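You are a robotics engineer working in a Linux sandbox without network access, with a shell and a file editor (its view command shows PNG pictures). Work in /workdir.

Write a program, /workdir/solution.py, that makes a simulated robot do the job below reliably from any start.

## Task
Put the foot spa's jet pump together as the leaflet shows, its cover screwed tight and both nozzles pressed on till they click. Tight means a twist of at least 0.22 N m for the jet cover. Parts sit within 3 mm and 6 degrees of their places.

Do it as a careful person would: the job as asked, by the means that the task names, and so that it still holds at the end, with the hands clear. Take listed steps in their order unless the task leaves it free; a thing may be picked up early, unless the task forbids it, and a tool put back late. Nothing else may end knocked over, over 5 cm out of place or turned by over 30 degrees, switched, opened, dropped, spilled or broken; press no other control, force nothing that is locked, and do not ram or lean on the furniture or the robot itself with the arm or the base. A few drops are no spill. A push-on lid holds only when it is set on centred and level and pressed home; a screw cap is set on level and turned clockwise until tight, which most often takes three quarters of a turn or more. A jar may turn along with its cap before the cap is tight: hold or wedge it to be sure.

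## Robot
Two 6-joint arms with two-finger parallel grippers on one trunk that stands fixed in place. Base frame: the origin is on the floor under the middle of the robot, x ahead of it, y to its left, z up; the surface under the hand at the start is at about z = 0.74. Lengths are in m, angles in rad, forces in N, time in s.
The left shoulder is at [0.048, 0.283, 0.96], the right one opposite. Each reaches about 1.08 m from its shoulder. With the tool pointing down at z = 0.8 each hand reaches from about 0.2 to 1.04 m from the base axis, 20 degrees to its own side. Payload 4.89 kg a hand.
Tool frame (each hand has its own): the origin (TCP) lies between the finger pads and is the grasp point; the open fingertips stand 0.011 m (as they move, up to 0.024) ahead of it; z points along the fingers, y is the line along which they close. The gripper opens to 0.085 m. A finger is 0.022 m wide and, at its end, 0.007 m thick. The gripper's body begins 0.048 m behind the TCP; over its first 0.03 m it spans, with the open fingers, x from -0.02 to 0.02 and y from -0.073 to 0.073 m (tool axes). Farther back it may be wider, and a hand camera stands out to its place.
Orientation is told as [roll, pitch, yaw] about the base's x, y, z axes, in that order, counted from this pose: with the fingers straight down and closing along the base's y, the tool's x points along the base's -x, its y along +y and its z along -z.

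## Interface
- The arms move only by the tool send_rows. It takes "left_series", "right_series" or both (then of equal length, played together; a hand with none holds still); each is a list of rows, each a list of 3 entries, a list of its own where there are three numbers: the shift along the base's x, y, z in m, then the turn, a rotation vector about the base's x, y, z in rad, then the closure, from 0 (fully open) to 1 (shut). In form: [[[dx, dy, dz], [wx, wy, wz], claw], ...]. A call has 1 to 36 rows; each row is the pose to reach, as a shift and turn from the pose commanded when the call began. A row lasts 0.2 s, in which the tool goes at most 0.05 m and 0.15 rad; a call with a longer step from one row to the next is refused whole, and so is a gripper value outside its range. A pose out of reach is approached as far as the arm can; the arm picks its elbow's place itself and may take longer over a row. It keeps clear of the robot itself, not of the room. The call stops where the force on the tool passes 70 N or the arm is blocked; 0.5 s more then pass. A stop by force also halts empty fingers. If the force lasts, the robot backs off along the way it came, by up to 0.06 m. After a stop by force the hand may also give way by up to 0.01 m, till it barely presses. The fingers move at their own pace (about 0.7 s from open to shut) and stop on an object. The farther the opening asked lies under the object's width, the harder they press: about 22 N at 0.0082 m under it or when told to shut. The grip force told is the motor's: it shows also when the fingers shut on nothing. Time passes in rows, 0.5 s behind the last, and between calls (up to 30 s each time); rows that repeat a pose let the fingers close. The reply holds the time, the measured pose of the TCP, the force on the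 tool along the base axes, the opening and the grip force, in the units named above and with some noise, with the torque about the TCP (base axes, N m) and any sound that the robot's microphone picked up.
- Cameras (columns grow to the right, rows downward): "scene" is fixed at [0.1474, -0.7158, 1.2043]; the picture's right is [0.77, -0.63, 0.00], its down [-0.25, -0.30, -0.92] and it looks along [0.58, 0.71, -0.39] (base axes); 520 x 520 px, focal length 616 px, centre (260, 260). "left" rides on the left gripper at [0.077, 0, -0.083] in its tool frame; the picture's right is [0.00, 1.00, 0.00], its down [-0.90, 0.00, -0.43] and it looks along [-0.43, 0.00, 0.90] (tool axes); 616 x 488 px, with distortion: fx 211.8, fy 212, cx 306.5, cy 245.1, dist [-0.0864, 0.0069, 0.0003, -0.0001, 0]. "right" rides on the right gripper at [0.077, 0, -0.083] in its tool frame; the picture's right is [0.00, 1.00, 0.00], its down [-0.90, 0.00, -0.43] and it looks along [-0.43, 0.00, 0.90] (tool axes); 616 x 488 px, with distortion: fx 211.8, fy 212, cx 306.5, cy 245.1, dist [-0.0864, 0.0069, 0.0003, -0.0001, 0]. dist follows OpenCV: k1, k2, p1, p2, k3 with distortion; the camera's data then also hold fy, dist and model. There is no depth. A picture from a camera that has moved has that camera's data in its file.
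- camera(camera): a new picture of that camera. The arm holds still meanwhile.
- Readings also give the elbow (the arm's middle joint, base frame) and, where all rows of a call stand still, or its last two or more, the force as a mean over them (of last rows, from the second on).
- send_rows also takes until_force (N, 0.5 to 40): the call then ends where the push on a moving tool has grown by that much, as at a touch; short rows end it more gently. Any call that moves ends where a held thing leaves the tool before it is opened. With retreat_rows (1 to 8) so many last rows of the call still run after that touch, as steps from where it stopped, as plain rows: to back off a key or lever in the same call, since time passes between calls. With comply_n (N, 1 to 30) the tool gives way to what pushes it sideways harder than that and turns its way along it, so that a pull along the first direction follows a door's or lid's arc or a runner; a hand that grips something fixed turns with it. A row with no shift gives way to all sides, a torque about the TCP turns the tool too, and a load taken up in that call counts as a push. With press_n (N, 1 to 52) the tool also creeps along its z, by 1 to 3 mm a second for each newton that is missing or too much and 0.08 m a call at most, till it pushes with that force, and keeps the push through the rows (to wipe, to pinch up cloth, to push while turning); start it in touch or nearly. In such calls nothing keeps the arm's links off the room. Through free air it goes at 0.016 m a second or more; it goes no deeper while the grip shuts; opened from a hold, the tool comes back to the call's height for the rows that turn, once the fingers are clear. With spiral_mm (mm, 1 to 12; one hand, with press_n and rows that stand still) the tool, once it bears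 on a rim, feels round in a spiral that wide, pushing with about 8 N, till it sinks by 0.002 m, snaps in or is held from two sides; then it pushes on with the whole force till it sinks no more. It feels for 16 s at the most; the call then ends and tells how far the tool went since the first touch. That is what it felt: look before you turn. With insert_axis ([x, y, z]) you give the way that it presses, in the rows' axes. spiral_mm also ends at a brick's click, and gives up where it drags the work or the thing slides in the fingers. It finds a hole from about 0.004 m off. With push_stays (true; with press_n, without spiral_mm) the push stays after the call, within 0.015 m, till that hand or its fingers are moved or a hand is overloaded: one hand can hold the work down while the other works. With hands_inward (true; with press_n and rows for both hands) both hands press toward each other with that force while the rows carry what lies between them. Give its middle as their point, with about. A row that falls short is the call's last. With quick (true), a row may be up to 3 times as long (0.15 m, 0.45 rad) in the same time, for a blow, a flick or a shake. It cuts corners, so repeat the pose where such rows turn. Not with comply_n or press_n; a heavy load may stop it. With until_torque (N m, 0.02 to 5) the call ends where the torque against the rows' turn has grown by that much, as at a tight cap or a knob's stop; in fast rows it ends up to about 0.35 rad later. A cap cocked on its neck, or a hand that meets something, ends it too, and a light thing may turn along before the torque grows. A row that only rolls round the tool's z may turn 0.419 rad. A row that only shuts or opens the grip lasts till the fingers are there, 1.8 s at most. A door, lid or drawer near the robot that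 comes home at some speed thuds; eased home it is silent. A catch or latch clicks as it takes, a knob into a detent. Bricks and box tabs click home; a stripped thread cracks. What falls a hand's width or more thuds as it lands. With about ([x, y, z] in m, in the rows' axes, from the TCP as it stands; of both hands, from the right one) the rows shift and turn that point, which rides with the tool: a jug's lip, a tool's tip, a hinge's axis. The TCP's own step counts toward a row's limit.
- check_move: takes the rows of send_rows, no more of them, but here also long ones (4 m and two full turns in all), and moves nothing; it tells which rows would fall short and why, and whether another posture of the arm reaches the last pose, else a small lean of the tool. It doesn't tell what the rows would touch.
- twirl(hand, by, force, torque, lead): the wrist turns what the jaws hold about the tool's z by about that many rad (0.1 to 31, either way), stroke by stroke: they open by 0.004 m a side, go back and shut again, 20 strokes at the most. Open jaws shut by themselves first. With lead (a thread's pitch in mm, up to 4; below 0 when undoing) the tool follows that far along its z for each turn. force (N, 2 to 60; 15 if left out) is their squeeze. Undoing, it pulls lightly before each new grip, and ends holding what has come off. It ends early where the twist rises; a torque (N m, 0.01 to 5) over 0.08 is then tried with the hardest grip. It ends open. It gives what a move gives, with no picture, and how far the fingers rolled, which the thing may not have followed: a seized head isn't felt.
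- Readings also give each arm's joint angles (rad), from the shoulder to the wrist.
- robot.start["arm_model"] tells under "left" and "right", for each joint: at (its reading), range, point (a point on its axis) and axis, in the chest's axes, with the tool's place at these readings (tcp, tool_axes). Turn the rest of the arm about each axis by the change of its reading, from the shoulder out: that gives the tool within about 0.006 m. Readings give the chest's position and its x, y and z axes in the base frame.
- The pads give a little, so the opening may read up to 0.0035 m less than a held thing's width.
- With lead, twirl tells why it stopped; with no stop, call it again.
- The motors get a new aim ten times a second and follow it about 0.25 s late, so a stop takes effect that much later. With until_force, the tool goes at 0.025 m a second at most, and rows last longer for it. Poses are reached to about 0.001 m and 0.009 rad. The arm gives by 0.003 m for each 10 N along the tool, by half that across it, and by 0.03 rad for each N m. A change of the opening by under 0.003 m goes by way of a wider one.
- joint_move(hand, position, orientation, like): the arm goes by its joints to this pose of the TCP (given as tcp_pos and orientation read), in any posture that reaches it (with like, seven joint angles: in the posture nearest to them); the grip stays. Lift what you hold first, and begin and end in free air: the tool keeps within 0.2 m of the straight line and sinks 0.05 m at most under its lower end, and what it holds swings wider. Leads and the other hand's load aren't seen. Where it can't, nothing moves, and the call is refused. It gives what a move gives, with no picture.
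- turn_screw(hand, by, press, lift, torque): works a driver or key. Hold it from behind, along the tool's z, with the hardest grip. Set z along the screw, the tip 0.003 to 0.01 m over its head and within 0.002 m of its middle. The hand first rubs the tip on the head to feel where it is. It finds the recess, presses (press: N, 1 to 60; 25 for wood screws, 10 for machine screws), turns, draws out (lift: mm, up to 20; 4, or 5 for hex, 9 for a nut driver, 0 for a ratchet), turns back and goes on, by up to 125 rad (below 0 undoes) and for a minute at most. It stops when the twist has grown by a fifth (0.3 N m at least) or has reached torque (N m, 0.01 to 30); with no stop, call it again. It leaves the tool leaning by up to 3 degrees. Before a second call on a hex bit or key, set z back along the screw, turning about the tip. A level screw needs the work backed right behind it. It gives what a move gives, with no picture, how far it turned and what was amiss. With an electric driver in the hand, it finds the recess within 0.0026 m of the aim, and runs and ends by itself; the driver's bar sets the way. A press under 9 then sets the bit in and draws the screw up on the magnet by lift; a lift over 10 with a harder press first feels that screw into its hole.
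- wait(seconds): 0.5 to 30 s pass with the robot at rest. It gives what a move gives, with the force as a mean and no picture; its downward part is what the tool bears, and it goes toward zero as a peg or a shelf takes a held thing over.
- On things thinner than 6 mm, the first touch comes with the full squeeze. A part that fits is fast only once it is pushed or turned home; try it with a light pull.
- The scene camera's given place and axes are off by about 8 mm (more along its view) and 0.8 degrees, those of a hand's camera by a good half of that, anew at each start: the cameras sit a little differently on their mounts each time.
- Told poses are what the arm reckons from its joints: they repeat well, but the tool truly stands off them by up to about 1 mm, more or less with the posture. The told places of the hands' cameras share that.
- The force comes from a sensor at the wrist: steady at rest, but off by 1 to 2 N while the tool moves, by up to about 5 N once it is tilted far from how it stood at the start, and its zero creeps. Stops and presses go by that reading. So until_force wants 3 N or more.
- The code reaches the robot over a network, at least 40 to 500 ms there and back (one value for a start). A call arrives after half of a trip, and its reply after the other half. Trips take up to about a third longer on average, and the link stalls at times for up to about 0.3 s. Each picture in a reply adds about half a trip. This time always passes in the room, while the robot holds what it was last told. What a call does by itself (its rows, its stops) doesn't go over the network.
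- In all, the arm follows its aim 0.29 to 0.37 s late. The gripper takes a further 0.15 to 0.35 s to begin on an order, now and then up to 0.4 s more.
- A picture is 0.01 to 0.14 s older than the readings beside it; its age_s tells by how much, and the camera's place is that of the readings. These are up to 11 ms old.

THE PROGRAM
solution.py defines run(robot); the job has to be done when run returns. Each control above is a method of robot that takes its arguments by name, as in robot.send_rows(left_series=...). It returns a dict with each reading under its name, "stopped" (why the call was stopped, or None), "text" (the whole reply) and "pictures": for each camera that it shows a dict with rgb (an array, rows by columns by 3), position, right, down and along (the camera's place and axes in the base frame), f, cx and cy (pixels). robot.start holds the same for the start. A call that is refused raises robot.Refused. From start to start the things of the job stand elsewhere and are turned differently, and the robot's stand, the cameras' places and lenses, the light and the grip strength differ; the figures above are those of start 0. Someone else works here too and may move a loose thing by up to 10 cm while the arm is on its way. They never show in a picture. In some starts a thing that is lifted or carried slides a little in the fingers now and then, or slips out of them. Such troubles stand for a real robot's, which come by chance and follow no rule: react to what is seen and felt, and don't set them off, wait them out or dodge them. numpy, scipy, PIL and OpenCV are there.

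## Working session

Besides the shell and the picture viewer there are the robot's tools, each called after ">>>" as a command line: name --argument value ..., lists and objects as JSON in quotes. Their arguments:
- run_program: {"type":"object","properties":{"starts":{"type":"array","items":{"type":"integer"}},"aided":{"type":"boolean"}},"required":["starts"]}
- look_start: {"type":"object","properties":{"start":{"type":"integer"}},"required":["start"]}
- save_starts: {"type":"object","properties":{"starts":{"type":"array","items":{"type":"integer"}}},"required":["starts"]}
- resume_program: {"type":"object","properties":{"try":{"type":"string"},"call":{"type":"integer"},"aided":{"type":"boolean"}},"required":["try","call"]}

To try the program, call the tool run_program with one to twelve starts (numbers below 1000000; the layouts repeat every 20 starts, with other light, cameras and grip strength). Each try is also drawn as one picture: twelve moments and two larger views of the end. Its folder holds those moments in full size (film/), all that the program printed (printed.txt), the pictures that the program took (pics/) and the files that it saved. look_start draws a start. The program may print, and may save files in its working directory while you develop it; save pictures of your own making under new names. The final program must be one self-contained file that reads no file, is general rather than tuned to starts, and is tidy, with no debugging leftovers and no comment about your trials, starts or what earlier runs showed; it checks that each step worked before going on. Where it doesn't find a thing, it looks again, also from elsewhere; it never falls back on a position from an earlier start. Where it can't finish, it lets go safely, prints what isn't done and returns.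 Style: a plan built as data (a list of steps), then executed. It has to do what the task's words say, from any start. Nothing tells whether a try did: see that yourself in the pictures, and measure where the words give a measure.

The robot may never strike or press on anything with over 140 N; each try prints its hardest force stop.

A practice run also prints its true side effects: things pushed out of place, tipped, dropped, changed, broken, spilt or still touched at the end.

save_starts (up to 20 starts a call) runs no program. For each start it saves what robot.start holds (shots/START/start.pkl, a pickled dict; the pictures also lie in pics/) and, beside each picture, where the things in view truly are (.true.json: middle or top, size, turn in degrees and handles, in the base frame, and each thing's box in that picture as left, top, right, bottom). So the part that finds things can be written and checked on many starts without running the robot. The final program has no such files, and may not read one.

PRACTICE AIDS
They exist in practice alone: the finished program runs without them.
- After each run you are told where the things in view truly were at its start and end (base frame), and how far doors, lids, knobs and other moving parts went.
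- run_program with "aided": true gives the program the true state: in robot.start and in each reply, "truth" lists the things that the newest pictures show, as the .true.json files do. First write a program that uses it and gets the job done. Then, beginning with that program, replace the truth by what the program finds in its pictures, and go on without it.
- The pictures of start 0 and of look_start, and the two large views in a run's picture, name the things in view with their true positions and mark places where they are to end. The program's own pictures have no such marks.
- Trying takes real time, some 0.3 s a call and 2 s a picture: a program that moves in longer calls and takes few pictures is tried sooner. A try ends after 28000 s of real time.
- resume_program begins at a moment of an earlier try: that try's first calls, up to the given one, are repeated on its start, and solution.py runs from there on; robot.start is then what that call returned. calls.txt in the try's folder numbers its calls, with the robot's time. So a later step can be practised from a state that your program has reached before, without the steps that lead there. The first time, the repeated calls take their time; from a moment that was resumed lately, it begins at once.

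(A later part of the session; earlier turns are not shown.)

```bash
cd /workdir && sed -n 1,420p src/c_job.py
```

```text
# ---------------------------------------------------------------- what is known of the bench

MIDDLE = np.array([0.72, 0.05])     # of the hands' common reach
LOOKOUTS = ((0.04, -0.05), (0.20, -0.10), (0.02, -0.20), (0.20, 0.10), (0.02, 0.20), (-0.15, 0.20),
            (0.12, 0.38), (-0.18, 0.01), (-0.15, -0.25), (0.12, -0.42))    # from the housing
LOOKOUT_Z = 1.0
TABLE_HALF = (0.42, 0.61)           # the pump is bolted in the table's middle
TWISTS = (0.0, 1.2, -1.2, 2.2, -2.2)    # a new try comes with the wrist turned anew
SIZES = {"block": (0.040, 0.018), **{p.name: (p.radius, p.height)
                                     for p in (SHAFT, BUSH, IMPELLER, SCREEN, COVER, NOZZLE)}}
SURE, FAINT = 0.68, 0.4             # scores of sightings


@dataclass
class Sighting:
    name: str
    xy: np.ndarray
    score: float


class Bench:
    """The two hands, and where things were last seen."""

    def __init__(self, robot):
        self.hands = {side: Hand(robot, side) for side in ("left", "right")}
        self.hand = self.hands["right"]     # the one at work
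        self.housing = MIDDLE
        self.plate_yaw = 0.0
        self.spout_yaw = None               # of the tight cover
        self.leaflet = np.zeros((0, 3))
        self.seen = []                      # sightings, the surest first
        self.upset = set()                  # the parts that may have fallen over
        self.setbacks = 0

    @property
    def twist(self):
        return TWISTS[self.setbacks % len(TWISTS)]

    def use(self, hand):
        """Sends every hand but this one to rest."""
        for other in self.hands.values():
            if other is not hand and np.linalg.norm(other.aim - other.rest) > 0.01:
                other.travel(other.rest, pose(other.bearing(other.rest)))
        self.hand = hand or self.hand
        return hand

    def pump_stretch(self, hand):
        far_spout = self.housing + SPOUT_ARM * unit(self.housing - hand.shoulder[:2])
        return hand.stretch(at(far_spout, RIM_Z + 0.055), pose(0))

    def fitters(self):
        """The hands that reach all over the pump."""
        limit = max(MAX_STRETCH - 0.005, min(map(self.pump_stretch, self.hands.values())))
        return [hand for hand in self.hands.values() if self.pump_stretch(hand) <= limit]

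    def fitter(self):
        return self.use(self.hand if self.hand in self.fitters() else self.fitters()[0])

    def goal(self, hand, spout):
        """The axis of the housing (0) or of a spout (1 or -1), as this hand reckons it."""
        return hand.housing + (spout and spout * SPOUT_ARM * heading(self.spout_yaw)[:2])

    def look_from(self, lookout):
        hand = self.use(self.hands["left" if lookout[1] > 0 else "right"])
        hand.travel(hand.in_reach(at(self.housing + lookout, LOOKOUT_Z), pose(0)), pose(0), FULL_GAP)
        return hand.look()

    def fixed_posts(self):
        """The pump, its plate and the leaflet, as posts."""
        pump = (*self.housing, RIM_Z if self.spout_yaw is None else NOZZLE.home + NOZZLE.height, 0.05)
        tiles = grid(*((half - 0.011, (half - 0.011) / 3) for half in PLATE), (0, 1))
        plate = at(self.housing, TABLE_Z + 0.004) + pose(self.plate_yaw).apply(tiles)
        return np.array([pump] + [(*point, 0.012) for point in (*plate, *self.leaflet + (0.008, 0, 0))])

    def posts(self):
        """The same with the loose things."""
        loose = [(*s.xy, TABLE_Z + SIZES[s.name][1], SIZES[s.name][0] + 0.002)
                 for s in self.seen if s.score > SURE]
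        return np.vstack([self.fixed_posts(), *loose])

    def is_free(self, xy):
        """Whether a loose thing can lie there."""
        return ((abs(xy - self.housing) < TABLE_HALF).all()
                and post_distance(self.fixed_posts(), at(xy, TABLE_Z + 0.01)[None])[0] > 0.004)

    def in_sight(self, view, xy):
        place = at(xy, TABLE_Z + 0.01)
        return (np.isfinite(view.sample(view.colour, place[None, None])).all() and not view.hidden(place)
                and apart(place, view.eye) < view.eye[2] - TABLE_Z + 0.25
                and first_hit(self.fixed_posts(), view.eye, place[None])[0] < place[2])

    def note(self, view):
        """Takes in the loose things that this view shows, and doubts those that it ought to show."""
        new = [Sighting(name, xy, score if self.in_sight(view, xy) else score / 2)
               for name in SIZES if SHAFT in self.upset or name != "shaft" for score, xy in spot(view, name)]
        new = [s for s in new if s.score > FAINT and self.is_free(s.xy)]
        for old in self.seen:
            near = self.in_sight(view, old.xy) and apart(old.xy, view.eye) < 0.2
            old.score *= 0.65 if near else 0.99
        ranked, self.seen = sorted(self.seen + new, key=lambda s: -s.score), []
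        for s in ranked:
            if all(s.name != other.name or apart(s.xy, other.xy) > 0.02 for other in self.seen):
                self.seen.append(s)
        return view

    def look_round(self):
        """Lifts the hand at work for a wider view of where it is."""
        hand = self.hand
        turn = pose(hand.yaw)
        hand.travel(hand.in_reach(at(hand.aim, LOOKOUT_Z - 0.03), turn), turn, FULL_GAP)
        self.note(hand.look())

    def forget(self, place, radius):
        self.seen = [s for s in self.seen if apart(s.xy, place) > radius]

    def search(self, part):
        """Yields sightings that may be this part, and looks from more sides when they run out."""
        names, tried = (part.name, "block") if part is SHAFT else (part.name,), []
        for lookout, least in ((None, SURE), *product(LOOKOUTS, [SURE]), (None, FAINT)):
            if lookout:
                self.note(self.look_from(lookout))
            while fresh := [s for s in self.seen if s.name in names and s.score > least
                            and sum(apart(s.xy, xy) < 0.015 for xy in tried) < 1 + (s.score > SURE)]:
                tried.append(fresh[0].xy)
                yield fresh[0]
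                self.setbacks += 1
                if len(tried) > 15:
                    return


# ---------------------------------------------------------------- taking parts up

LEANS = (0.0, 0.15, -0.15, 0.3, -0.3, 0.45, -0.45, 0.6, 0.78)
SET_DOWN_LEAN = 1.2                 # about as far as a hand can lean at the table, camera on top
UPRIGHT = 0.3                       # a part that is tilted more has fallen over
SHAFT_HOLE_Z = 0.006                # the floor of the drying block's hole, above the table
SPARE_GAP = 0.022                   # round a part that is to be gripped
LOOSE_GAP = 0.008                   # round a part that is let go
NARROW_GAP = 0.002


@dataclass
class Grip:
    """A way to grip a part. A fallen part's top is tilted towards the hand's camera."""
    part: Part
    foot: np.ndarray
    yaw: float
    tilt: float = 0.0
    lean: float = 0.0
    hand: Hand = None

    @property
    def turn(self):
        return pose(self.yaw, self.lean)

    @property
    def width(self):
        return 2 * self.part.radius if self.tilt else self.part.width

    @property
    def gap(self):
        return min(FULL_GAP, self.width + SPARE_GAP)

    @property
    def tcp(self):
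        shape, tip, dip = SHAPES[self.part.name], tip_length(self.width), abs(np.sin(self.lean))
        if self.tilt:
            tips = self.foot + pose(self.yaw, self.tilt).apply(shape.hold * MM * UP) - self.turn.apply(0.005 * UP)
            lowest = self.foot[2] - shape.depth(self.tilt) + 0.0012 + FINGER_HALF * dip
            return at(tips, max(tips[2], lowest)) + self.turn.apply(tip * UP)
        back = np.clip(0.02 * self.lean, -0.006, 0.006)     # towards the fingers' low corner
        height = self.part.grip + (FINGER_HALF - abs(back)) * dip
        return self.foot + height * UP + self.turn.apply([back, 0, tip])


def crowding(clearance):
    return 30 * max(0, 0.02 - clearance) + 200 * max(0, 0.006 - clearance)


def best_grip(bench, hands, grips):
    """Of these grips, the one with the most room and the least ado, with its hand and lean; or None."""
    posts, fitters, best, least = bench.posts(), bench.fitters(), None, np.inf
    for hand, grip, lean in product(hands, grips, LEANS):
        bearing = hand.bearing(grip.foot + pose(grip.yaw, lean).apply(hand.tool * UP))
        twist = wrap(grip.yaw - bearing)
        grip = replace(grip, yaw=bearing + np.clip(twist, -MAX_TWIST, MAX_TWIST), lean=lean, hand=hand)
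        tcp, turn = grip.tcp, grip.turn
        stretch = hand.stretch(tcp, turn)
        if stretch > MAX_STRETCH - 0.005:
            continue
        lean_needed = grip.tilt - np.radians(SHAPES[grip.part.name].steady) - SET_DOWN_LEAN
        cost = (stretch + abs(lean) + 4 * max(0, lean_needed - lean) + 0.5 * bool(lean or hand not in fitters)
                + 0.1 * (hand is not bench.hand) + 0.02 * abs(twist - bench.twist)
                + 2 * max(0, abs(twist) - MAX_TWIST))
        if cost < least:
            on_the_way = (tcp + hand.in_reach(at(tcp, TRAVEL_Z), turn)) / 2
            clearance = min(hand.room(posts, place, turn, grip.gap) for place in (tcp, on_the_way))
            cost += crowding(clearance)
            if clearance > -0.02 and cost < least:
                best, least = grip, cost
    return best


def upright_grips(part, foot, spouts=None):
    yaws = [yaw for yaw in around(32) if spouts is None or abs(wrap(yaw - spouts, np.pi)) < 0.5]
    return [Grip(part, foot, yaw) for yaw in yaws]


def fallen_grips(part, foot, yaw, tilt):
    if 2 * part.radius > FULL_GAP:
        raise Trouble(f"the {part.name} has turned over, and is too wide to be gripped like that")
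    if tilt > np.pi - 0.15:
        return [Grip(part, foot, yaw, np.pi) for yaw in around(32)]
    grips = [Grip(part, foot, yaw, tilt)]
    if part in (SHAFT, BUSH):           # their two ends are alike
        grips.append(Grip(part, foot + pose(yaw, tilt).apply(part.height * UP), yaw + np.pi, np.pi - tilt))
    return grips


def hover(hand, place, turn, z=TRAVEL_Z):
    hand.travel(hand.in_reach(at(place, z), turn), turn, FULL_GAP)


def close_on(hand, tcp, width):
    """Goes down round something and grips it."""
    if hand.lower(tcp, step=0.004):
        if hand.pos[2] > tcp[2] + 0.003:
            raise Trouble("the fingers met something on their way down")
        hand.move(hand.aim + 0.001 * UP)
    hand.set_gap(0)
    if abs(hand.gap - width) > 0.004:
        raise Trouble("the fingers did not close on the part")


def pick_up(grip, spouts=None):
    hand = grip.hand
    if grip.tilt:
        hover(hand, grip.tcp, grip.turn)
    hand.move(hand.in_reach(grip.tcp + (0.03 if grip.tilt else 0.017) * UP, grip.turn), grip.turn, grip.gap)
    close_on(hand, grip.tcp, grip.width)
    held = grip.turn.inv().apply(grip.foot - hand.pos) * [1, 0, 1]
    hand.load = Load(grip.part, held, grip.lean - grip.tilt, 0.0 if spouts is None else spouts - grip.yaw)
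    hand.move(hand.aim + 0.015 * UP, speed=0.08)
    return hand


def three_views(hand, place, ahead=0.0):
    """Pictures from three sides, with the TCP this far beyond the place."""
    views = []
    for twist in (-2.0, 0.0, 2.0):
        yaw = hand.bearing(place) + twist
        tcp = hand.in_reach(place + ahead * heading(yaw), pose(yaw))
        (hand.move if views else hand.travel)(tcp, pose(yaw), FULL_GAP)
        views.append(hand.look())
    return views


def take_upright(bench, view, part, edges, foot):
    """Measures a standing part from above and from close by, and picks it up if it is there."""
    hand = bench.hand
    foot, agreement = measure(view, edges, foot, 0.008)
    if agreement < 0.35:
        return None
    spouts = find_spouts(view, foot)[1] if part is COVER else None
    grip = best_grip(bench, [hand], upright_grips(part, foot, spouts))
    if grip is None:
        return None
    hover(hand, foot, grip.turn)
    close = hand.in_reach(grip.tcp + (part.height - part.grip + 0.012) * UP, grip.turn)
    hand.move(close, grip.turn, FULL_GAP if part.radius > 0.03 else grip.gap)
    grip.foot, agreement = measure(hand.look(), edges, foot, 0.006)
    if agreement > (0.7 if part is NOZZLE else 0.4):
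        return pick_up(grip, spouts)
    bench.look_round()
    return None


def take(bench, part, sighting):
    """Looks closely at a sighting; if the part is there, returns the hand that has taken it up."""
    xy, rest = sighting.xy, TABLE_Z + SHAFT_HOLE_Z * (sighting.name == "block")
    edges = BARE_SHAFT_EDGES if sighting.name == "shaft" else part.edges
    bench.forget(xy, part.radius + 0.008)
    grip = best_grip(bench, bench.hands.values(), upright_grips(part, at(xy, rest)))
    if grip is None:
        return None
    hand = bench.use(grip.hand)
    hover(hand, xy, grip.turn)
    view = bench.note(hand.look())
    again = [s.xy for s in bench.seen if s.name == sighting.name and apart(s.xy, xy) < 0.03]
    xy = again[0] if again else xy
    bench.forget(xy, part.radius + 0.008)
    if part in bench.upset:
        views, posts = three_views(hand, at(xy, RIM_Z + 0.045)), bench.posts()
        foot, yaw, tilt, contrast = resting_pose(views, part, xy, posts[apart(posts, xy) < 0.17])
        if contrast > 0.5 and tilt > UPRIGHT:
            grip = best_grip(bench, [hand], fallen_grips(part, foot, yaw, tilt))
            return grip and pick_up(grip)
        if contrast > 0.35 and tilt < UPRIGHT:
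            xy = foot
    if take_upright(bench, view, part, edges, at(xy, rest)):
        return hand
    if again:
        bench.upset.add(part)
    return None


def set_down_pose(load):
    """The lean at which the load stands on the table as upright as it can, and the TCP from there."""
    for lean in np.linspace(max(load.lean, -1.45), 0, 80):
        turn = pose(0, lean)
        tcp = SHAPES[load.part.name].depth(lean - load.lean) * UP - turn.apply(load.foot)
        if tcp[2] + (turn.apply(BODY[:, :3])[:, 2] - BODY[:, 3]).min() > 0.003:
            break
    return lean, tcp


def free_place(bench, hand, lean, offset):
    """A roomy place from which a part can be taken up again, and the hand's yaw there."""
    posts, fitters, places = bench.posts(), bench.fitters(), []
    leans = (lean, 0.0, 0.6) if hand.load.lean < -2 else (lean, 0.0)
    twists = (0.0, 0.8, -0.8, 1.5, -1.5) if lean < -0.5 else (0.0,)
    for foot, twist in product(at(MIDDLE - [0.09, 0], TABLE_Z) + grid((0.18, 0.03), (0.45, 0.03), (0, 1)), twists):
        yaw = hand.bearing(foot) + twist
        tcp, turns = foot + pose(yaw).apply(offset), [pose(yaw, each) for each in leans]
        stretch = max(*(hand.stretch(at(tcp, TRAVEL_Z), turn) for turn in turns),
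                      min(fitter.stretch(at(foot, TRAVEL_Z), pose(yaw)) for fitter in fitters))
        free = (apart(posts, foot) - posts[:, 3]).min() - hand.load.part.radius
        cost = crowding(free / 3) + 50 * max(0, stretch - 0.95) + 0.1 * apart(foot, hand.aim) + 0.01 * abs(twist)
        if not places or cost < places[-1][0]:
            cost += crowding(min(hand.room(posts, tcp + 0.03 * UP, turn, FULL_GAP) for turn in turns) / 1.5)
            if not places or cost < places[-1][0]:
                places.append((cost, foot, yaw))
    return places[-1][1:]


def set_aside(bench, hand):
    """Stands the held part on a free place, as upright as the hand can."""
    part, (lean, offset) = hand.load.part, set_down_pose(hand.load)
    foot, yaw = free_place(bench, hand, lean, offset)
    tcp = foot + pose(yaw).apply(offset)
    hand.travel(at(tcp, TRAVEL_Z), pose(yaw))
    hand.travel(tcp + 0.055 * UP, pose(yaw, lean))
    if not hand.lower(tcp + 0.006 * UP, step=0.005):
        hand.lower(tcp - 0.003 * UP, 3.0, 0.0007)
    let_go(hand, SPARE_GAP)
    hand.move(hand.aim, pose(yaw))
    bench.seen.insert(0, Sighting(part.name, foot[:2], 1.0))


def let_go(hand, spare=LOOSE_GAP):
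    hand.set_gap(hand.gap + spare)
    hand.move(hand.in_reach(at(hand.aim, max(hand.aim[2], TRAVEL_Z)), hand.turn))


def lift_out(bench, part):
    """Takes to the table what the hand at work has just gripped in the pump, if anything."""
    hand = bench.hand
    if hand.gap < EMPTY_GAP:
        return let_go(hand)
    bench.upset.add(part)
    hand.load = Load(part, -tip_length(hand.gap) * UP, 0.0, 0.0)
    hand.move(at(hand.aim, TRAVEL_Z), speed=0.05)
    set_aside(bench, hand)


def relief(bench, part, places):
    """How high the pump stands at these places before this part is fitted."""
    middle, *spouts = (apart(places, bench.goal(bench.hand, spout * (part is NOZZLE))) for spout in (0, 1, -1))
    if part is NOZZLE:
        raised = (middle < COVER.width / 2 + MM) | (np.minimum(*spouts) < NOZZLE.radius + MM)
        return np.where(raised, COVER_TIGHT_Z + COVER.height, COVER_TIGHT_Z + 0.012)
    return np.where((middle > BORE) | (middle < SHAFT.radius * (part is not SHAFT)), RIM_Z, FLOOR_Z)


def stray_grip(bench, part, footprint):
    """The middle, yaw and gap with which the fingers get deepest round a footprint, and how deep."""
    grips, bearing = [], bench.hand.bearing(bench.housing)
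    for twist, shift in product(wrap(around(24) / 2, np.pi), np.arange(-0.01, 0.011, 0.002)):
        turn = pose(bearing + twist)
        x, y, _ = turn.inv().apply(footprint).T
        between = y[abs(x - x.mean() - shift) < FINGER_HALF + MM]
        if len(between):
            middle = np.array([x.mean() + shift, (between.min() + between.max()) / 2, 0])
            gap = min(FULL_GAP, np.ptp(between) + LOOSE_GAP)
            finger = FINGER_SECTION + (0, gap / 2, 0)
            depth = relief(bench, part, turn.apply(middle + np.vstack([finger, -finger]))).max()
            grips.append((2 * depth + gap + 2 * abs(shift) + 0.004 * abs(twist - bench.twist),
                          turn.apply(middle), bearing + twist, gap, depth))
    return min(grips, key=lambda grip: grip[0])[1:]


def fish_out(bench, part):
    """Looks whether the part has fallen into the pump or onto its cover, and takes it out if so."""
    hand = bench.fitter()
    radius, lowest = (COVER.radius, COVER_TIGHT_Z + 0.016) if part is NOZZLE else (BORE, FLOOR_Z + 0.004)
    places = at(hand.housing, 0) + grid((radius, 0.0015), (radius, 0.0015), (0, 1))
    places = places[(apart(places, hand.housing) < radius - MM) & (relief(bench, part, places) < lowest)]
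    for _ in range(6):
        views = three_views(hand, at(hand.housing, RIM_Z + 0.055), 0.04)
        footprint, z = stray_footprint(views, part, places, lowest + np.arange(0, 0.034, 0.002))
        if len(footprint) < 8:
            return
        middle, yaw, gap, depth = stray_grip(bench, part, footprint)
        if depth > z + 0.02 and part is not IMPELLER:
            roll_inward(hand, footprint.mean(0))
            continue
        hand.travel(at(middle, TRAVEL_Z), pose(yaw))
        hand.set_gap(gap)
        hand.lower(at(middle, depth + tip_length(gap) - 0.006), 3.0)
        hand.move(hand.aim + (tip_length(part.width) - tip_length(gap) + 0.0015) * UP)
        hand.set_gap(0)
        bench.setbacks += 1
        lift_out(bench, part)


def roll_inward(hand, place):
    """Rolls something that lies against the housing's wall towards the middle, under the fingertips."""
    outward = unit(at(place[:2] - hand.housing, 0))
```

```bash
cd /workdir && sed -n '421,$p' src/c_job.py; cat src/z_dev.py src/x_in.py
```

```text
    tcp = at(hand.housing, FLOOR_Z + tip_length(NARROW_GAP)) + 0.021 * outward
    hand.travel(at(tcp, TRAVEL_Z), hand.level(tcp, np.arctan2(outward[1], outward[0])))
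    hand.set_gap(NARROW_GAP)
    hand.lower(tcp, 3.0)
    hand.move(hand.aim - 0.001 * UP)
    hand.move(hand.aim - np.clip(2 * (0.031 - apart(place, hand.housing)), 0.008, 0.025) * outward, speed=0.01)
    let_go(hand, 0.0)


def fetch(bench, part):
    """Returns a hand that holds the part upright and reaches the pump with it."""
    if part in bench.upset and part.radius < BORE:
        fish_out(bench, part)
    for _ in range(6):
        hand = next(filter(None, (take(bench, part, sighting) for sighting in bench.search(part))), None)
        if hand is None:
            raise Trouble(f"the {part.name} was not found")
        if hand.load.lean == 0 and hand in bench.fitters():
            return hand
        set_aside(bench, hand)
    raise Trouble(f"the {part.name} could not be stood up")


# ---------------------------------------------------------------- the steps

RIM_VIEWS = ((0.05, 0.103, 0.0), (0.0, 0.043, 1.3), (0.0, 0.043, 0.0), (0.0, 0.043, -1.3))
FEELS = [np.sqrt(k) * heading(2.4 * k) * (0.7, 0.52, 0) * MM for k in range(40)]     # a spiral, in tool axes
TOLERANCE = 0.0015
PINCHES = (1.57, 0.0, 0.78, -0.78, 0.1)     # twists of the wrist
SNAP_FORCE, PRESS_FORCE, TOUCH_FORCE = 16.0, 22.0, 6.0
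SNUG_TWIST, TIGHT_TWIST = 0.15, 0.36
THREAD_TURN = np.radians(533)       # from where the cover is set on until it is tight
PITCH = (COVER.seat - COVER_TIGHT_Z) / THREAD_TURN


def find_pump(bench):
    for lookout in LOOKOUTS:
        found = spot(bench.look_from(lookout), "housing")
        if found and found[0][0] > 0.55:
            bench.housing = found[0][1]
            return
    raise Trouble("the pump was not found")


def survey(bench, side):
    """Measures this hand and its camera against the housing, then looks the bench over."""
    hand, views, rims = bench.use(bench.hands[side]), [], []
    bearing = hand.bearing(bench.housing)
    for ahead, height, twist in RIM_VIEWS:
        turn = pose(bearing + twist + bench.twist / 4)
        middle = np.mean(rims, 0) if rims else bench.housing
        place = hand.in_reach(at(middle, RIM_Z + height) + ahead * heading(bearing), turn)
        (hand.move if views else hand.travel)(place, turn, FULL_GAP)
        views.append(hand.look())
        rims.append(measure(views[-1], RIM_EDGES, at(middle, RIM_Z), 0.022, 0.015)[0])
    mount, housing, agreement = fit_housing(views, rims, hand.mount)
    if agreement < 0.5:
        find_pump(bench)
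        raise Trouble("the housing's rim was not made out")
    hand.mount, hand.housing, bench.housing = mount, housing, housing
    bench.plate_yaw, bench.leaflet = plate_yaw(views[0], housing), leaflet_face(views[0], housing)
    if hand in bench.fitters():
        error = feel_top(hand, housing, bearing, NARROW_GAP, FLOOR_Z - 0.006) - FLOOR_Z
        hand.z_error = np.clip(hand.z_error + error, -0.002, 0.002)
    for lookout in LOOKOUTS[1:5]:
        if (lookout[1] > 0) == (side == "left"):
            bench.note(bench.look_from(lookout))


def feel_in(hand, part, goal):
    """Lowers the held part to its seat, trying places close by if it catches.

    The cover is only set on: it would swing in the fingers, and centres itself when let go.
    """
    held, fall = hand.turn.apply(hand.load.foot), part.catch - part.seat
    clear, stops = hand.aim[2], []

    def sink(shift):
        tcp = at(goal, part.seat) + hand.turn.apply(shift) - held
        if stops:
            hand.move(at(hand.aim, clear))
            hand.move(at(tcp, clear))
        hand.lower(tcp - 0.004 * UP, step=0.0015)
        return hand.pos[2] - tcp[2]

    for shift in FEELS:
        stops.append(sink(shift))
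        if part is COVER or stops[-1] < fall / 2 or np.ptp(stops) > 0.6 * fall:
            break
    else:
        raise Trouble(f"the {part.name} did not find its way in")
    deepest = next(i for i, stop in enumerate(stops) if stop < min(stops) + 0.0005)
    if deepest < len(stops) - 1:
        sink(FEELS[deepest])


def fit(bench, part, spout=0):
    """Fetches a part and sets it in its place."""
    hand = fetch(bench, part)
    goal = bench.goal(hand, spout)
    yaw = hand.bearing(goal)
    if part is COVER:
        yaw = bench.plate_yaw + THREAD_TURN - hand.load.yaw
    if part is NOZZLE:
        yaw = bench.spout_yaw
    turn = hand.level(goal, yaw)
    hand.travel(at(goal, part.catch + 0.007) - turn.apply(hand.load.foot), turn)
    feel_in(hand, part, goal)
    if part is NOZZLE:
        hand.lower(hand.aim - 0.02 * UP, SNAP_FORCE, 0.001)
    let_go(hand)


def feel_top(hand, xy, yaw, gap, lowest):
    """The z at which the fingertips, this far apart, meet something; at the least `lowest`."""
    reach = tip_length(gap) + hand.z_error
    hand.travel(at(xy, TRAVEL_Z), hand.level(xy, yaw))
    hand.set_gap(gap)
    hand.lower(at(xy, lowest + reach), TOUCH_FORCE)
    z = hand.pos[2] - reach
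    let_go(hand)
    return z


def feel_foot(bench, part, spout=0):
    """Touches the top of a part in the pump; returns its foot's z, or None if nothing is there."""
    hand = bench.fitter()
    yaw, gap = bench.spout_yaw if spout else hand.yaw, max(NARROW_GAP, part.width - LOOSE_GAP)
    empty = {SCREEN: IMPELLER.home + IMPELLER.height + 0.002,
             COVER: RIM_Z + 0.003}.get(part, part.home + part.height - 0.002)
    z = feel_top(hand, bench.goal(hand, spout), yaw, gap, empty - 0.003)
    return z - part.height if z > empty else None


def pinch(hand, part, foot, twist):
    """Centres and rights a part that has caught, by a grip at its top."""
    turn = pose(hand.bearing(foot) + twist)
    tcp = foot + (part.height + tip_length(part.width) - 0.006) * UP
    hand.travel(at(tcp, TRAVEL_Z), turn)
    hand.set_gap(FULL_GAP if part.radius > BORE else part.width + 2 * LOOSE_GAP)
    hand.lower(tcp)
    hand.set_gap(0)
    if part is NOZZLE:
        hand.lower(hand.aim - 0.02 * UP, PRESS_FORCE, 0.001)


def look_at_cover(bench, z):
    """The middle and the spouts' direction of the cover on the housing, whose foot is at this z."""
    hand = bench.hand
    yaw = hand.bearing(hand.housing) + bench.twist / 2
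    hover(hand, at(hand.housing, 0) + 0.06 * heading(yaw), pose(yaw))
    return find_spouts(hand.look(), at(hand.housing, z))


def cover_is_centred(bench, z):
    with suppress(Trouble):
        return apart(look_at_cover(bench, z)[0], bench.hand.housing) < TOLERANCE
    bench.setbacks += 1
    return False


def is_home(bench, part, spout=0):
    """Feels the part's height in the pump. One that has caught is righted, or else taken out again."""
    for twist in PINCHES:
        z = feel_foot(bench, part, spout)
        if z is None:
            return False
        if abs(z - part.home) < TOLERANCE and (part is not COVER or cover_is_centred(bench, z)):
            return True
        z = z if z > part.home - 0.003 else part.catch
        pinch(bench.hand, part, at(bench.goal(bench.hand, spout), z), twist)
        if twist == PINCHES[-1]:
            lift_out(bench, part)
        let_go(bench.hand)
    return False


def tighten(hand, slack, steps):
    """Turns on in small steps; returns whether the twist grew from slack to a tight one."""
    for _ in range(steps):
        hand.play(0 * UP, -0.03 * UP, (0.5, 1))
        if hand.twist - slack > TIGHT_TWIST:
            return True
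    return False


def reach_round_boss(bench, hand, z, height, gap):
    """Opens the hand over the cover, between its spouts, with the wrist wound back for a stroke."""
    bearing = hand.bearing(hand.housing)
    twist = (look_at_cover(bench, z)[1] - bearing - MAX_TWIST) % np.pi + MAX_TWIST - np.pi
    tcp = at(hand.housing, z + height + tip_length(COVER.width))
    hand.move(hand.in_reach(at(tcp, TRAVEL_Z), hand.turn), pose(bearing + twist), gap)
    hand.move(at(tcp, z + COVER.height + 0.028))
    return tcp, twist


def screw_cover(bench):
    """Turns the cover by its boss, stroke by stroke, until it is tight."""
    hand, z = bench.fitter(), feel_foot(bench, COVER)
    if z is None:
        raise Stuck("the cover is no longer on the housing")
    for _ in range(6):
        tcp, twist = reach_round_boss(bench, hand, z, COVER.grip, COVER.width + 0.012)
        slack, stroke = hand.twist, min(np.pi, twist + MAX_TWIST - 0.4)
        close_on(hand, tcp, COVER.width)
        snug = hand.play(-PITCH * stroke * UP * (z > COVER_TIGHT_Z), -stroke * UP,
                         np.arange(1, 25) / 24, until_torque=SNUG_TWIST)
        z = max(COVER_TIGHT_Z, z - PITCH * stroke)
        tight = snug and tighten(hand, slack, 12)
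        let_go(hand)
        if snug:
            break
    if not tight:
        # The pads slide on the boss: the sides of the open fingers push the spouts round instead.
        tcp, _ = reach_round_boss(bench, hand, z, 0.012, 0.057)
        hand.lower(tcp)
        hand.play(0 * UP, -0.9 * UP, np.arange(1, 9) / 8, until_torque=SNUG_TWIST)
        tight = tighten(hand, slack, 30)
        hand.play(0 * UP, 0.2 * UP, (0.5, 1))
        let_go(hand)
    if not tight:
        raise Trouble("the twist did not rise far enough")
    bench.spout_yaw = look_at_cover(bench, COVER_TIGHT_Z)[1]


def cover_is_tight(bench):
    if bench.spout_yaw is None:
        return False
    z = feel_foot(bench, COVER)
    if z is None or z > COVER_TIGHT_Z + TOLERANCE:
        raise Stuck("the cover is tight but not down on its seat")
    return True


def stand_clear(bench):
    bench.use(None)


# ---------------------------------------------------------------- the plan

@dataclass(frozen=True)
class Step:
    """An action raises Trouble if it fails. Where there is a check, that decides."""
    text: str
    action: Callable
    check: Callable = None
    arguments: tuple = ()


PLAN = [
    Step("find the pump", find_pump),
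    Step("look the bench over from the right", survey, None, ("right",)),
    Step("look the bench over from the left", survey, None, ("left",)),
    Step("stand the shaft in the housing", fit, is_home, (SHAFT,)),
    Step("slide the thrust bush onto the shaft", fit, is_home, (BUSH,)),
    Step("slide the impeller onto the shaft", fit, is_home, (IMPELLER,)),
    Step("lay the hair screen on its ledge", fit, is_home, (SCREEN,)),
    Step("set the jet cover on", fit, is_home, (COVER,)),
    Step("screw the jet cover tight", screw_cover, cover_is_tight),
    Step("press the first nozzle on", fit, is_home, (NOZZLE, 1)),
    Step("press the second nozzle on", fit, is_home, (NOZZLE, -1)),
    Step("take the hands clear", stand_clear),
]
TRIES = 8


def carry_out(bench, step, troubles):
    """Tries a step until it has worked; returns whether it has."""

    def attempt(function, *arguments):
        try:
            return function(bench, *arguments) is not False
        except troubles as trouble:
            print(f"Trouble at '{step.text}': {trouble}")
            bench.setbacks += 1
            bench.upset.update(step.arguments)
            empty_hand(bench, troubles)
            with suppress(*troubles):
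                bench.look_round()
            return False

    for _ in range(TRIES):
        done = attempt(step.action, *step.arguments)
        if attempt(step.check, *step.arguments) if step.check else done:
            return True
        bench.upset.update(step.arguments)
    return False


def empty_hand(bench, troubles):
    """Puts down what the hand at work holds, and lifts it clear."""
    for _ in range(TRIES):
        with suppress(*troubles):
            return set_aside(bench, bench.hand) if bench.hand.load else let_go(bench.hand)


def run(robot):
    bench, troubles, steps = Bench(robot), (Trouble, robot.Refused), list(PLAN)
    try:
        while steps and carry_out(bench, steps[0], troubles):
            steps.pop(0)
    except Stuck as reason:
        print(f"Giving up: {reason}")
    if steps:
        empty_hand(bench, troubles)
        with suppress(*troubles):
            stand_clear(bench)
        print("Not done: " + "; ".join(step.text for step in steps))
    else:
        print("The jet pump is assembled.")


# ======== development harness ========
import pickle as _pk, time as _time, sys as _sys
_LOG = []; _STATE = {}
_NAMES = {'block':'drying block','bush':'thrust bush','impeller':'impeller','screen':'hair screen','cover':'jet cover','nozzle':'jet nozzle','shaft':'ceramic shaft'}
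_F = open('notes.txt', 'w')
def _fmt(a):
    if isinstance(a, np.ndarray): return ('[' + ' '.join(_fmt(x) for x in a.tolist()) + ']' if a.size < 20 else 'arr%s' % (a.shape,)) if a.ndim else _fmt(float(a))
    if isinstance(a, (float, np.floating)): return '%.4g' % round(float(a), 4)
    if isinstance(a, (list, tuple)): return '(' + ' '.join(filter(None, map(_fmt, a))) + ')'
    if isinstance(a, dict): return '{' + ' '.join(f'{k}:{_fmt(x)}' for k, x in a.items()) + '}'
    if isinstance(a, Part): return a.name
    if isinstance(a, Hand): return a.side
    if isinstance(a, Sighting): return _fmt((a.name, a.xy, a.score))
    if isinstance(a, Grip): return _fmt((a.hand, a.yaw, a.lean, a.tilt)) if a.hand else ''
    if a is None or isinstance(a, (str, int, bool, np.bool_, np.integer, Exception)): return str(a)
    return '.'
def note(*a):
    _F.write('%d ' % _STATE.get('n', 0) + ' '.join(_fmt(x) for x in a) + '\n'); _F.flush()
def true(name, near=None):
    T = [t for t in _STATE.get('truth') or [] if t['name'] == _NAMES[name]]
    if not T: return None
    t = min(T, key=lambda t: 0 if near is None else np.linalg.norm(np.array(t['centre']) - near))
    return (t['centre'], t['yaw'], t['tilt'])
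class _Spy:
    def __init__(s, r): s.r = r
    def __getattr__(s, k):
        f = getattr(s.r, k)
        if k in ('start', 'Refused'): return f
        def g(**kw):
            r = f(**kw); _STATE['n'] = _STATE.get('n', 0) + 1; _STATE['t'] = r.get('t', _STATE.get('t'))
            if k == 'camera': _STATE['truth'] = r.get('truth'); _STATE['pic'] = r['pictures'][kw['camera']]
            ex = [l for l in r['text'].split('\n') if not l.startswith(('t:', 'left_', 'right_', 'chest', 'left joints', 'right joints', 'taken')) and 'changed by as much as' not in l]
            if ex: note('  >>', ex)
            return r
        return g
_look = Hand.look
def _look2(self):
    v = _look(self); p = dict(_STATE['pic']); p.pop('rgb'); fr = _sys._getframe(1)
    _LOG.append(dict(pic=p, n=_STATE['n'], tcp=self.pos, mount=self.mount, turn=self.turn.as_rotvec(), gap=self.gap, side=self.side, housing=self.housing, truth=_STATE['truth'], tag=(fr.f_code.co_name, getattr(fr.f_locals.get('part'), 'name', None))))
    return v
Hand.look = _look2
def _trace(owner, name, extra=None, before=False):
    f = owner[name] if isinstance(owner, dict) else getattr(owner, name)
    def g(*a, **k):
        if before: note('==', name, a[1:])
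        try: r = f(*a, **k)
        except Exception as e: note('!!', name, a, e); raise
        if not before: note(name, a, '->', r, extra(*a) if extra else '')
        return r
    if isinstance(owner, dict): owner[name] = g
    else: setattr(owner, name, g)
_G = globals()
_trace(_G, 'resting_pose', lambda v, p, xy, c: true(p.name, at(xy, .75)))
for _n in ('best_grip', 'set_down_pose', 'free_place', 'stray_footprint', 'stray_grip', 'roll_inward', 'lift_out', 'find_spouts', 'plate_yaw', 'fit_housing', 'feel_foot', 'pinch', 'set_aside', 'take'): _trace(_G, _n)
_trace(_G, 'measure', lambda v, e, f, *a: next((true(p.name, f) for p in (SHAFT, BUSH, IMPELLER, SCREEN, COVER, NOZZLE) if p.edges is e), ''))
_trace(_G, 'tighten', lambda h, *a: (h.twist, h.force))
_trace(Hand, 'lower', lambda h, *a: (h.pos, h.force, h.load and ('foot', h.pos[2] + h.turn.apply(h.load.foot)[2])))
_trace(Hand, 'set_gap', lambda h, *a: (h.gap, h.reply[h.side + '_finger_force']))
_play = Hand.play
def _play2(h, shift, *a, **k):
    load, p0, g0 = h.load, h.pos, h.gap
    if load and not hasattr(load, 't0'): load.t0, load.p0 = _STATE['t'], h.pos
    try: return _play(h, shift, *a, **k)
    except Trouble as t:
        if load and not h.load: note('SLIP', load.part, 'dt', _STATE['t'] - load.t0, 'way', h.pos - load.p0, 'to pump', apart(h.pos, h.housing), 'shift', shift)
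        raise
Hand.play = _play2
_carry = carry_out
def carry_out(bench, step, troubles):
    note('====', step.text); _STATE['bench'] = bench; _STATE['step'] = step; return _carry(bench, step, troubles)
_run = run
def run(robot):
    t0 = _time.process_time(); _STATE['robot'] = _Spy(robot)
    try: _run(_STATE['robot'])
    finally:
        _pk.dump(_LOG, open('log.pkl', 'wb')); note('cpu', _time.process_time() - t0, 't', _STATE.get('t'))

# fault injection: drop each part once over the pump
_fetch = fetch; _DONE = set()
def fetch(bench, part):
    hand = _fetch(bench, part); key = _STATE['step'].text
    if key in _DONE: return hand
    _DONE.add(key); rng = np.random.default_rng(int(hand.pos[0] * 1e5))
    d = rng.uniform(*{COVER: (.004, .018), NOZZLE: (.03, .038)}.get(part, (.003, .028))) * heading(rng.uniform(0, 7))
    b = hand.bearing(hand.housing); hand.travel(at(hand.housing, TRAVEL_Z - .02 * (part is NOZZLE)) + d, pose(b, rng.choice([0, .25]) * (part is SHAFT or part is NOZZLE))); hand.set_gap(hand.gap + .02)
    hover(hand, at(hand.housing, 0) + .06 * heading(b), pose(b)); hand.look()
    t = true(part.name, at(hand.housing, .86) + d); note('LANDED', part.name, t and (np.round((t[0] - at(hand.housing, FLOOR_Z)) * 1e3), t[1:]))
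    raise Trouble('drop')
```

```bash
cd /workdir && cat my/ld.py my/ed.py my/sum3.sh my/sum.py; ls my runs | head -150
```

```text
import sys,glob,pickle,os; sys.path.insert(0,'/workdir/src')
exec(open('/workdir/src/a_vision.py').read())
np.set_printoptions(precision=4,suppress=True,linewidth=170)
NAMES={'block':'drying block','bush':'thrust bush','impeller':'impeller','screen':'hair screen','cover':'jet cover','nozzle':'jet nozzle','shaft':'ceramic shaft'}
def logs(*pats):
    for d in sorted(sum([glob.glob(f'/workdir/runs/{p}*' if '_' not in p else f'/workdir/runs/{p}') for p in pats],[])):
        L=pickle.load(open(d+'/log.pkl','rb'))
        files=sorted((f for f in glob.glob(d+'/pics/*.png') if not os.path.basename(f).startswith('000') and 'scene' not in f),key=lambda f:int(os.path.basename(f).split('_')[0]))
        files=files[len(files)-len(L):]
        for e,f in zip(L,files): e['file']=f; e['run']=os.path.basename(d)
        yield L
def rgb(e): return cv2.imread(e['file'])[:,:,::-1].copy()
def view(e):
    p=dict(e['pic']); p['rgb']=rgb(e)
    v=View(p,e['tcp'],Rotation.from_rotvec(e['turn']),e['gap'],e['mount']); v.rgb=p['rgb']; return v
def truth(e,name,near=None):
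    T=[t for t in e['truth'] if t['name']==NAMES[name]]
    return min(T,key=lambda t:np.linalg.norm(np.array(t['centre'])-(e['tcp'] if near is None else near))) if T else None
def crop(v,P,size,n=200,marks=None,label=None):
    d=unit(np.array(P)-v.eye); ex=-unit(v.axes[:,0]-d*(d@v.axes[:,0])); ey=np.cross(d,ex)
    u,w=np.meshgrid(np.arange(n)-n/2,np.arange(n)-n/2)
    m=v.project(P+(u[...,None]*ex+w[...,None]*ey)*size/n).astype(np.float32)
    im=cv2.remap(v.rgb,m,None,cv2.INTER_CUBIC); im=np.ascontiguousarray((255*(im/255)**.65).astype(np.uint8))
    if marks is not None:
        for q in marks:
            r=q-v.eye; r=r*np.linalg.norm(P-v.eye)/(r@d); a,b=int(round(r@ex*n/size+n/2)),int(round(r@ey*n/size+n/2))
            if 0<=a<n and 0<=b<n: im[b,a]=(255,255,0)
    if label: cv2.putText(im,label,(2,12),0,0.4,(255,255,0))
    return im
def sheet(ims,cols,name='a'):
    ims=list(ims)+[np.zeros_like(ims[0])]*(-len(ims)%cols)
    cv2.imwrite(f'/workdir/my/{name}.png',np.vstack([np.hstack(ims[i:i+cols]) for i in range(0,len(ims),cols)])[:,:,::-1])
class Ed:
    def __init__(s,p): s.p='/workdir/src/'+p; s.s=open(s.p).read()
    def rep(s,a,b):
        assert s.s.count(a)==1,(s.s.count(a),a); s.s=s.s.replace(a,b)
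    def cut(s,a,b,new):
        i=s.s.index(a); j=s.s.index(b,i) if b else len(s.s); s.s=s.s[:i]+new+s.s[j:]
    def save(s): open(s.p,'w').write(s.s)
for d in /workdir/runs/$1*; do echo "--- ${d##*/}"; grep "LANDED\|stray_\|roll_in\|lift_out\|!!\|SLIP\|feel_foot" $d/notes.txt | sed -E 's/stray_footprint.*-> \(/fp /; s/stray_grip.*\] /grip /; s/feel_foot \(\. (\w+).*->/\1/; s/lift_out.*/out/; s/roll_in.*/roll/; s/^[0-9]+ //' | tr '\n' ';' | sed 's/LANDED/\n/g' | cut -c1-${2:-330}; echo; done
import sys,glob,re
for d in sorted(sum([glob.glob(f'/workdir/runs/{p}*') for p in sys.argv[1:]],[])):
    N=open(d+'/notes.txt').read(); out=[]
    for sec in N.split('====')[4:12]:
        f=re.findall(r'-> True .*\(foot (\S+)\)\)',sec); h=re.findall(r'feel_foot .* -> (\S+)',sec)
        out.append('/'.join(x[2:].ljust(4,'0') for x in f if float(x)>.78)+'>'+'/'.join(x[2:].ljust(4,'0') for x in h))
    t=re.findall(r'tighten .*-> (\w+) \((\S+)',N)
    print(d.split('/')[-1].replace('_start',':'),' '.join(out),' '.join(a[0]+b[:4] for a,b in t),'snaps',N.count('snap'))
    for l in re.findall(r'.*SLIP.*',N): print('    ',l)
my:
a.png
an1.py
b.png
ba.py
ba2.py
ba3.py
base.py
cal0.pkl
cal0b.pkl
ed.py
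fallen.py
fitgeo.py
geo.py
ld.py
scenes_0.png
scenes_12.png
scenes_18.png
scenes_6.png
sum.py
sum2.py
sum3.sh
t1.py
t10.py
t2.py
t3.py
t4.py
t5.py
t6.py
t7.py
t8.py
t9.py
t_spot.py
tab.py

runs:
002_start0
003_start0
004_start0
005_start0
006_start0
007_start0
008_start0
009_start1
010_start10
010_start11
010_start2
010_start3
010_start4
010_start5
010_start6
010_start7
010_start8
010_start9
011_start12
011_start13
011_start14
011_start15
011_start16
011_start17
011_start18
011_start19
011_start20
011_start21
011_start22
011_start30
012_start0
012_start17
012_start19
012_start4
013_start14
013_start17
013_start9
014_start41
014_start42
014_start43
014_start45
014_start46
014_start47
014_start48
014_start49
014_start51
014_start52
014_start56
014_start58
015_start1
015_start2
015_start3
015_start5
016_start3
017_start0
017_start1
017_start17
017_start2
017_start3
017_start5
018_start4
018_start48
018_start60
018_start61
018_start62
018_start63
018_start64
018_start65
018_start66
018_start67
018_start68
018_start69
019_start4
019_start48
019_start62
020_start4
020_start48
020_start69
021_start0
021_start1
021_start10
021_start2
021_start3
021_start4
021_start5
021_start6
021_start7
021_start8
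022_start1
022_start2
022_start3
022_start5
022_start6
```

```bash
cd /workdir && bash my/sum3.sh 022 420; cat my/t10.py
```

```text
--- 022_start1

 shaft ([16 13 19] (-102 0));shaft None ;fp arr(33, 3) 0.843) ;grip 0.6979 0.0166 0.809) ;out;fp [] 0.843) ;shaft 0.7989 ;
 bush ([10 -25 4] (-70 0));bush None ;fp arr(146, 3) 0.815) ;grip 0.8288 0.0274 0.847) ;!! roll;bush None ;fp arr(158, 3) 0.817) ;grip -1.135 0.0288 0.809) ;out;fp [] 0.813) ;bush 0.809 ;
 impeller ([13 -19 25] (-142 90));impeller 0.8372 ;impeller 0.8371 ;impeller 0.8373 ;impeller 0.8267 ;impeller 0.8272 ;SLIP impeller dt 2.4 way [-0.0002 -0.0008 0.0501] to pump 0.0019 shift [0 0 0.0548];!! out;fp arr(579, 3) 0.829) ;grip -1.527 0.0458 0.847) ;out;fp arr(574, 3) 0.829) ;grip -0.8729 0.0449 0.847) ;out;fp arr(576, 3) 0.827) ;grip -1.527 0.0458 0.847) ;out;fp arr(576, 3) 0.829) ;grip -0.742 0.0455 0.847

--- 022_start2

 shaft ([21 14 4] (-136 90));shaft None ;fp arr(95, 3) 0.815) ;grip -0.8292 0.0149 0.847) ;!! roll;shaft None ;fp arr(132, 3) 0.815) ;grip -0.8292 0.0168 0.847) ;!! roll;shaft None ;fp arr(282, 3) 0.813) ;grip -0.8292 0.0331 0.847) ;roll;fp arr(304, 3) 0.813) ;grip 1.134 0.042 0.847) ;!! roll;shaft None ;fp arr(233, 3) 0.813) ;grip -0.4365 0.0226 0.809) ;out;fp [] 0.843) ;shaft 0.7987 ;
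 bush ([18 10 4] (53 0));bush 0.8087 ;
 impeller ([-2 -1 18] (102 9));impeller None ;fp arr(792, 3) 0.823) ;grip -1.484 0.0566 0.847) ;out;fp arr(787, 3) 0.823) ;grip 1.134 0.0585 0.847) ;out;fp arr(783, 3) 0.823) ;grip -1.615 0.0565 0.847) ;out;fp arr(789, 3) 0.821) ;grip -0.3056 0.0569 0.847) ;out;fp arr(785, 3) 0.823) ;grip 0.8725 0.0573 0.847) ;out;fp arr(785, 3) 0.821) ;grip -1.484 0.0567 0.847) ;out;impeller None ;fp arr(798, 3) 0.823) ;grip -0.4365

--- 022_start3

 shaft ([11 -1 4] (-107 90));shaft None ;fp arr(275, 3) 0.813) ;grip 1.05 0.0447 0.847) ;!! roll;shaft None ;fp arr(286, 3) 0.813) ;grip -0.1284 0.0175 0.809) ;out;fp [] 0.813) ;shaft 0.7988 ;
 bush ([15 -24 10] (39 90));bush None ;fp arr(85, 3) 0.821) ;grip -1.83 0.0236 0.847) ;roll;fp arr(84, 3) 0.821) ;grip -1.83 0.0232 0.847) ;roll;fp arr(85, 3) 0.819) ;grip -1.83 0.0232 0.847) ;roll;fp arr(76, 3) 0.819) ;grip -1.83 0.0221 0.847) ;roll;fp arr(82, 3) 0.821) ;grip -1.83 0.0239 0.847) ;roll;fp arr(70, 3) 0.821) ;grip -1.83 0.0221 0.847) ;!! roll;bush None ;fp arr(80, 3) 0.821) ;grip 0.5261 0.0186 0.847) ;

--- 022_start5

 shaft ([-17 5 4] (-34 90));shaft None ;fp arr(134, 3) 0.813) ;grip 0.9909 0.0164 0.847) ;!! roll;shaft None ;fp arr(314, 3) 0.813) ;grip -2.02 0.0345 0.847) ;roll;fp arr(131, 3) 0.813) ;grip -1.889 0.017 0.847) ;!! roll;shaft None ;fp arr(367, 3) 0.813) ;grip -1.758 0.0364 0.847) ;!! roll;shaft None ;fp arr(247, 3) 0.813) ;grip -2.02 0.0321 0.847) ;roll;fp arr(119, 3) 0.813) ;grip -1.889 0.0165 0.847) ;roll;fp arr(1
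 bush ([-10 -25 4] (64 0));bush None ;fp arr(122, 3) 0.817) ;grip -1.627 0.0264 0.847) ;!! roll;bush None ;fp arr(125, 3) 0.817) ;grip 0.9909 0.0276 0.847) ;!! roll;bush None ;fp arr(128, 3) 0.817) ;grip -2.02 0.0268 0.809) ;out;fp [] 0.813) ;bush 0.8088 ;
 impeller ([-12 5 27] (-116 66));impeller 0.8367 ;impeller 0.8259 ;impeller 0.8292 ;impeller 0.8264 ;impeller 0.8273 ;SLIP impeller dt 2.4 way [-0.001 0.0013 0.0491] to pump 0.0021 shift [0 0 0.0533];!! out;fp arr(569, 3) 0.829) ;grip -2.02 0.0464 0.847) ;out;fp arr(570, 3) 0.825) ;grip 0.7291 0.0431 0.847) ;out;fp arr(566, 3) 0.825) ;grip -2.02 0.0478 0.847) ;out;fp arr(575, 3) 0.827) ;grip 0.4674 0.0442 0.847) ;out
 screen ([19 1 47] (40 0));screen 0.8324 ;screen 0.8327 ;screen 0.8321 ;screen 0.8311 ;screen 0.8461 ;out;screen 0.841 ;SLIP cover dt 3.7 way [-0.0001 0 0.1422] to pump 0.3129 shift [0 0 0.1278];cover None ;cover 0.8437 ;cover 0.8436 ;cover 0.8392 ;
 nozzle ([-30 -13 51] (125 0));nozzle None ;fp arr(120, 3) 0.861) ;grip 0.3511 0.0239 0.851) ;out;fp arr(11, 3) 0.863) ;grip -1.22 0.0127 0.867) ;out;fp arr(10, 3) 0.863) ;grip 0.3511 0.0122 0.867) ;out;fp arr(11, 3) 0.861) ;grip 0.7438 0.0101 0.867) ;out;fp arr(11, 3) 0.863) ;grip -0.827 0.0123 0.867) ;out;fp arr(13, 3) 0.863) ;grip 1.791 0.0127 0.867) ;out;nozzle 0.8511 ;fp arr(57, 3) 0.857) ;grip -0.1725 0.0191 0.
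 nozzle ([25 34 51] (-123 90));nozzle None ;fp arr(246, 3) 0.861) ;grip 0.2056 0.0426 0.851) ;out;fp arr(243, 3) 0.861) ;grip -1.234 0.035 0.867) ;out;fp arr(228, 3) 0.861) ;grip 0.2056 0.0409 0.851) ;out;fp arr(227, 3) 0.861) ;grip 0.2056 0.0426 0.851) ;out;fp arr(224, 3) 0.861) ;grip 0.2056 0.0409 0.851) ;out;fp arr(215, 3) 0.861) ;grip 0.2056 0.04 0.851) ;out;nozzle 0.8514 ;

--- 022_start6

 shaft ([13 5 19] (-110 0));shaft 0.8088 ;shaft None ;fp arr(196, 3) 0.813) ;grip -0.1478 0.0323 0.847) ;roll;fp arr(199, 3) 0.813) ;grip -0.1478 0.0334 0.847) ;roll;fp arr(136, 3) 0.815) ;grip -0.4096 0.0253 0.847) ;roll;fp arr(151, 3) 0.813) ;grip -0.4096 0.0251 0.847) ;roll;fp arr(195, 3) 0.813) ;grip -0.4096 0.0286 0.847) ;roll;fp arr(247, 3) 0.813) ;grip -0.5405 0.0188 0.809) ;out;!! take (. shaft (shaft [0.888 
 bush ([-21 12 10] (52 90));bush None ;fp arr(82, 3) 0.823) ;grip -0.5405 0.0255 0.809) ;out;fp [] 0.813) ;bush 0.8085 ;
 impeller ([-19 14 31] (-118 109));impeller 0.8179 ;
 screen ([-1 0 48] (56 51));screen 0.8483 ;screen 0.8491 ;screen 0.8474 ;screen 0.8734 ;screen 0.8425 ;
 cover ([129 67 -55] (-164 180));cover 0.8599 ;cover 0.8316 ;cover 0.8607 ;cover 0.836 ;cover 0.864 ;!! set_aside (. right) the right arm did not get where it was sent (None);!! out;!! set_aside (. right) the right arm did not get where it was sent (None);!! set_aside (. right) the right arm did not get where it was sent (None);!! set_aside (. right) the right arm did not get where it was sent (None);!! set_aside (. 

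exec(open('/workdir/my/ld.py').read())
ims=[]
for L in logs(*sys.argv[1:]):
    for e in L:
        if e['tag'][0]=='drop': ims.append(crop(view(e),at(e['housing'],RIM_Z-.01),.13,130,label=e['run'][-2:]))
sheet(ims,9)
```

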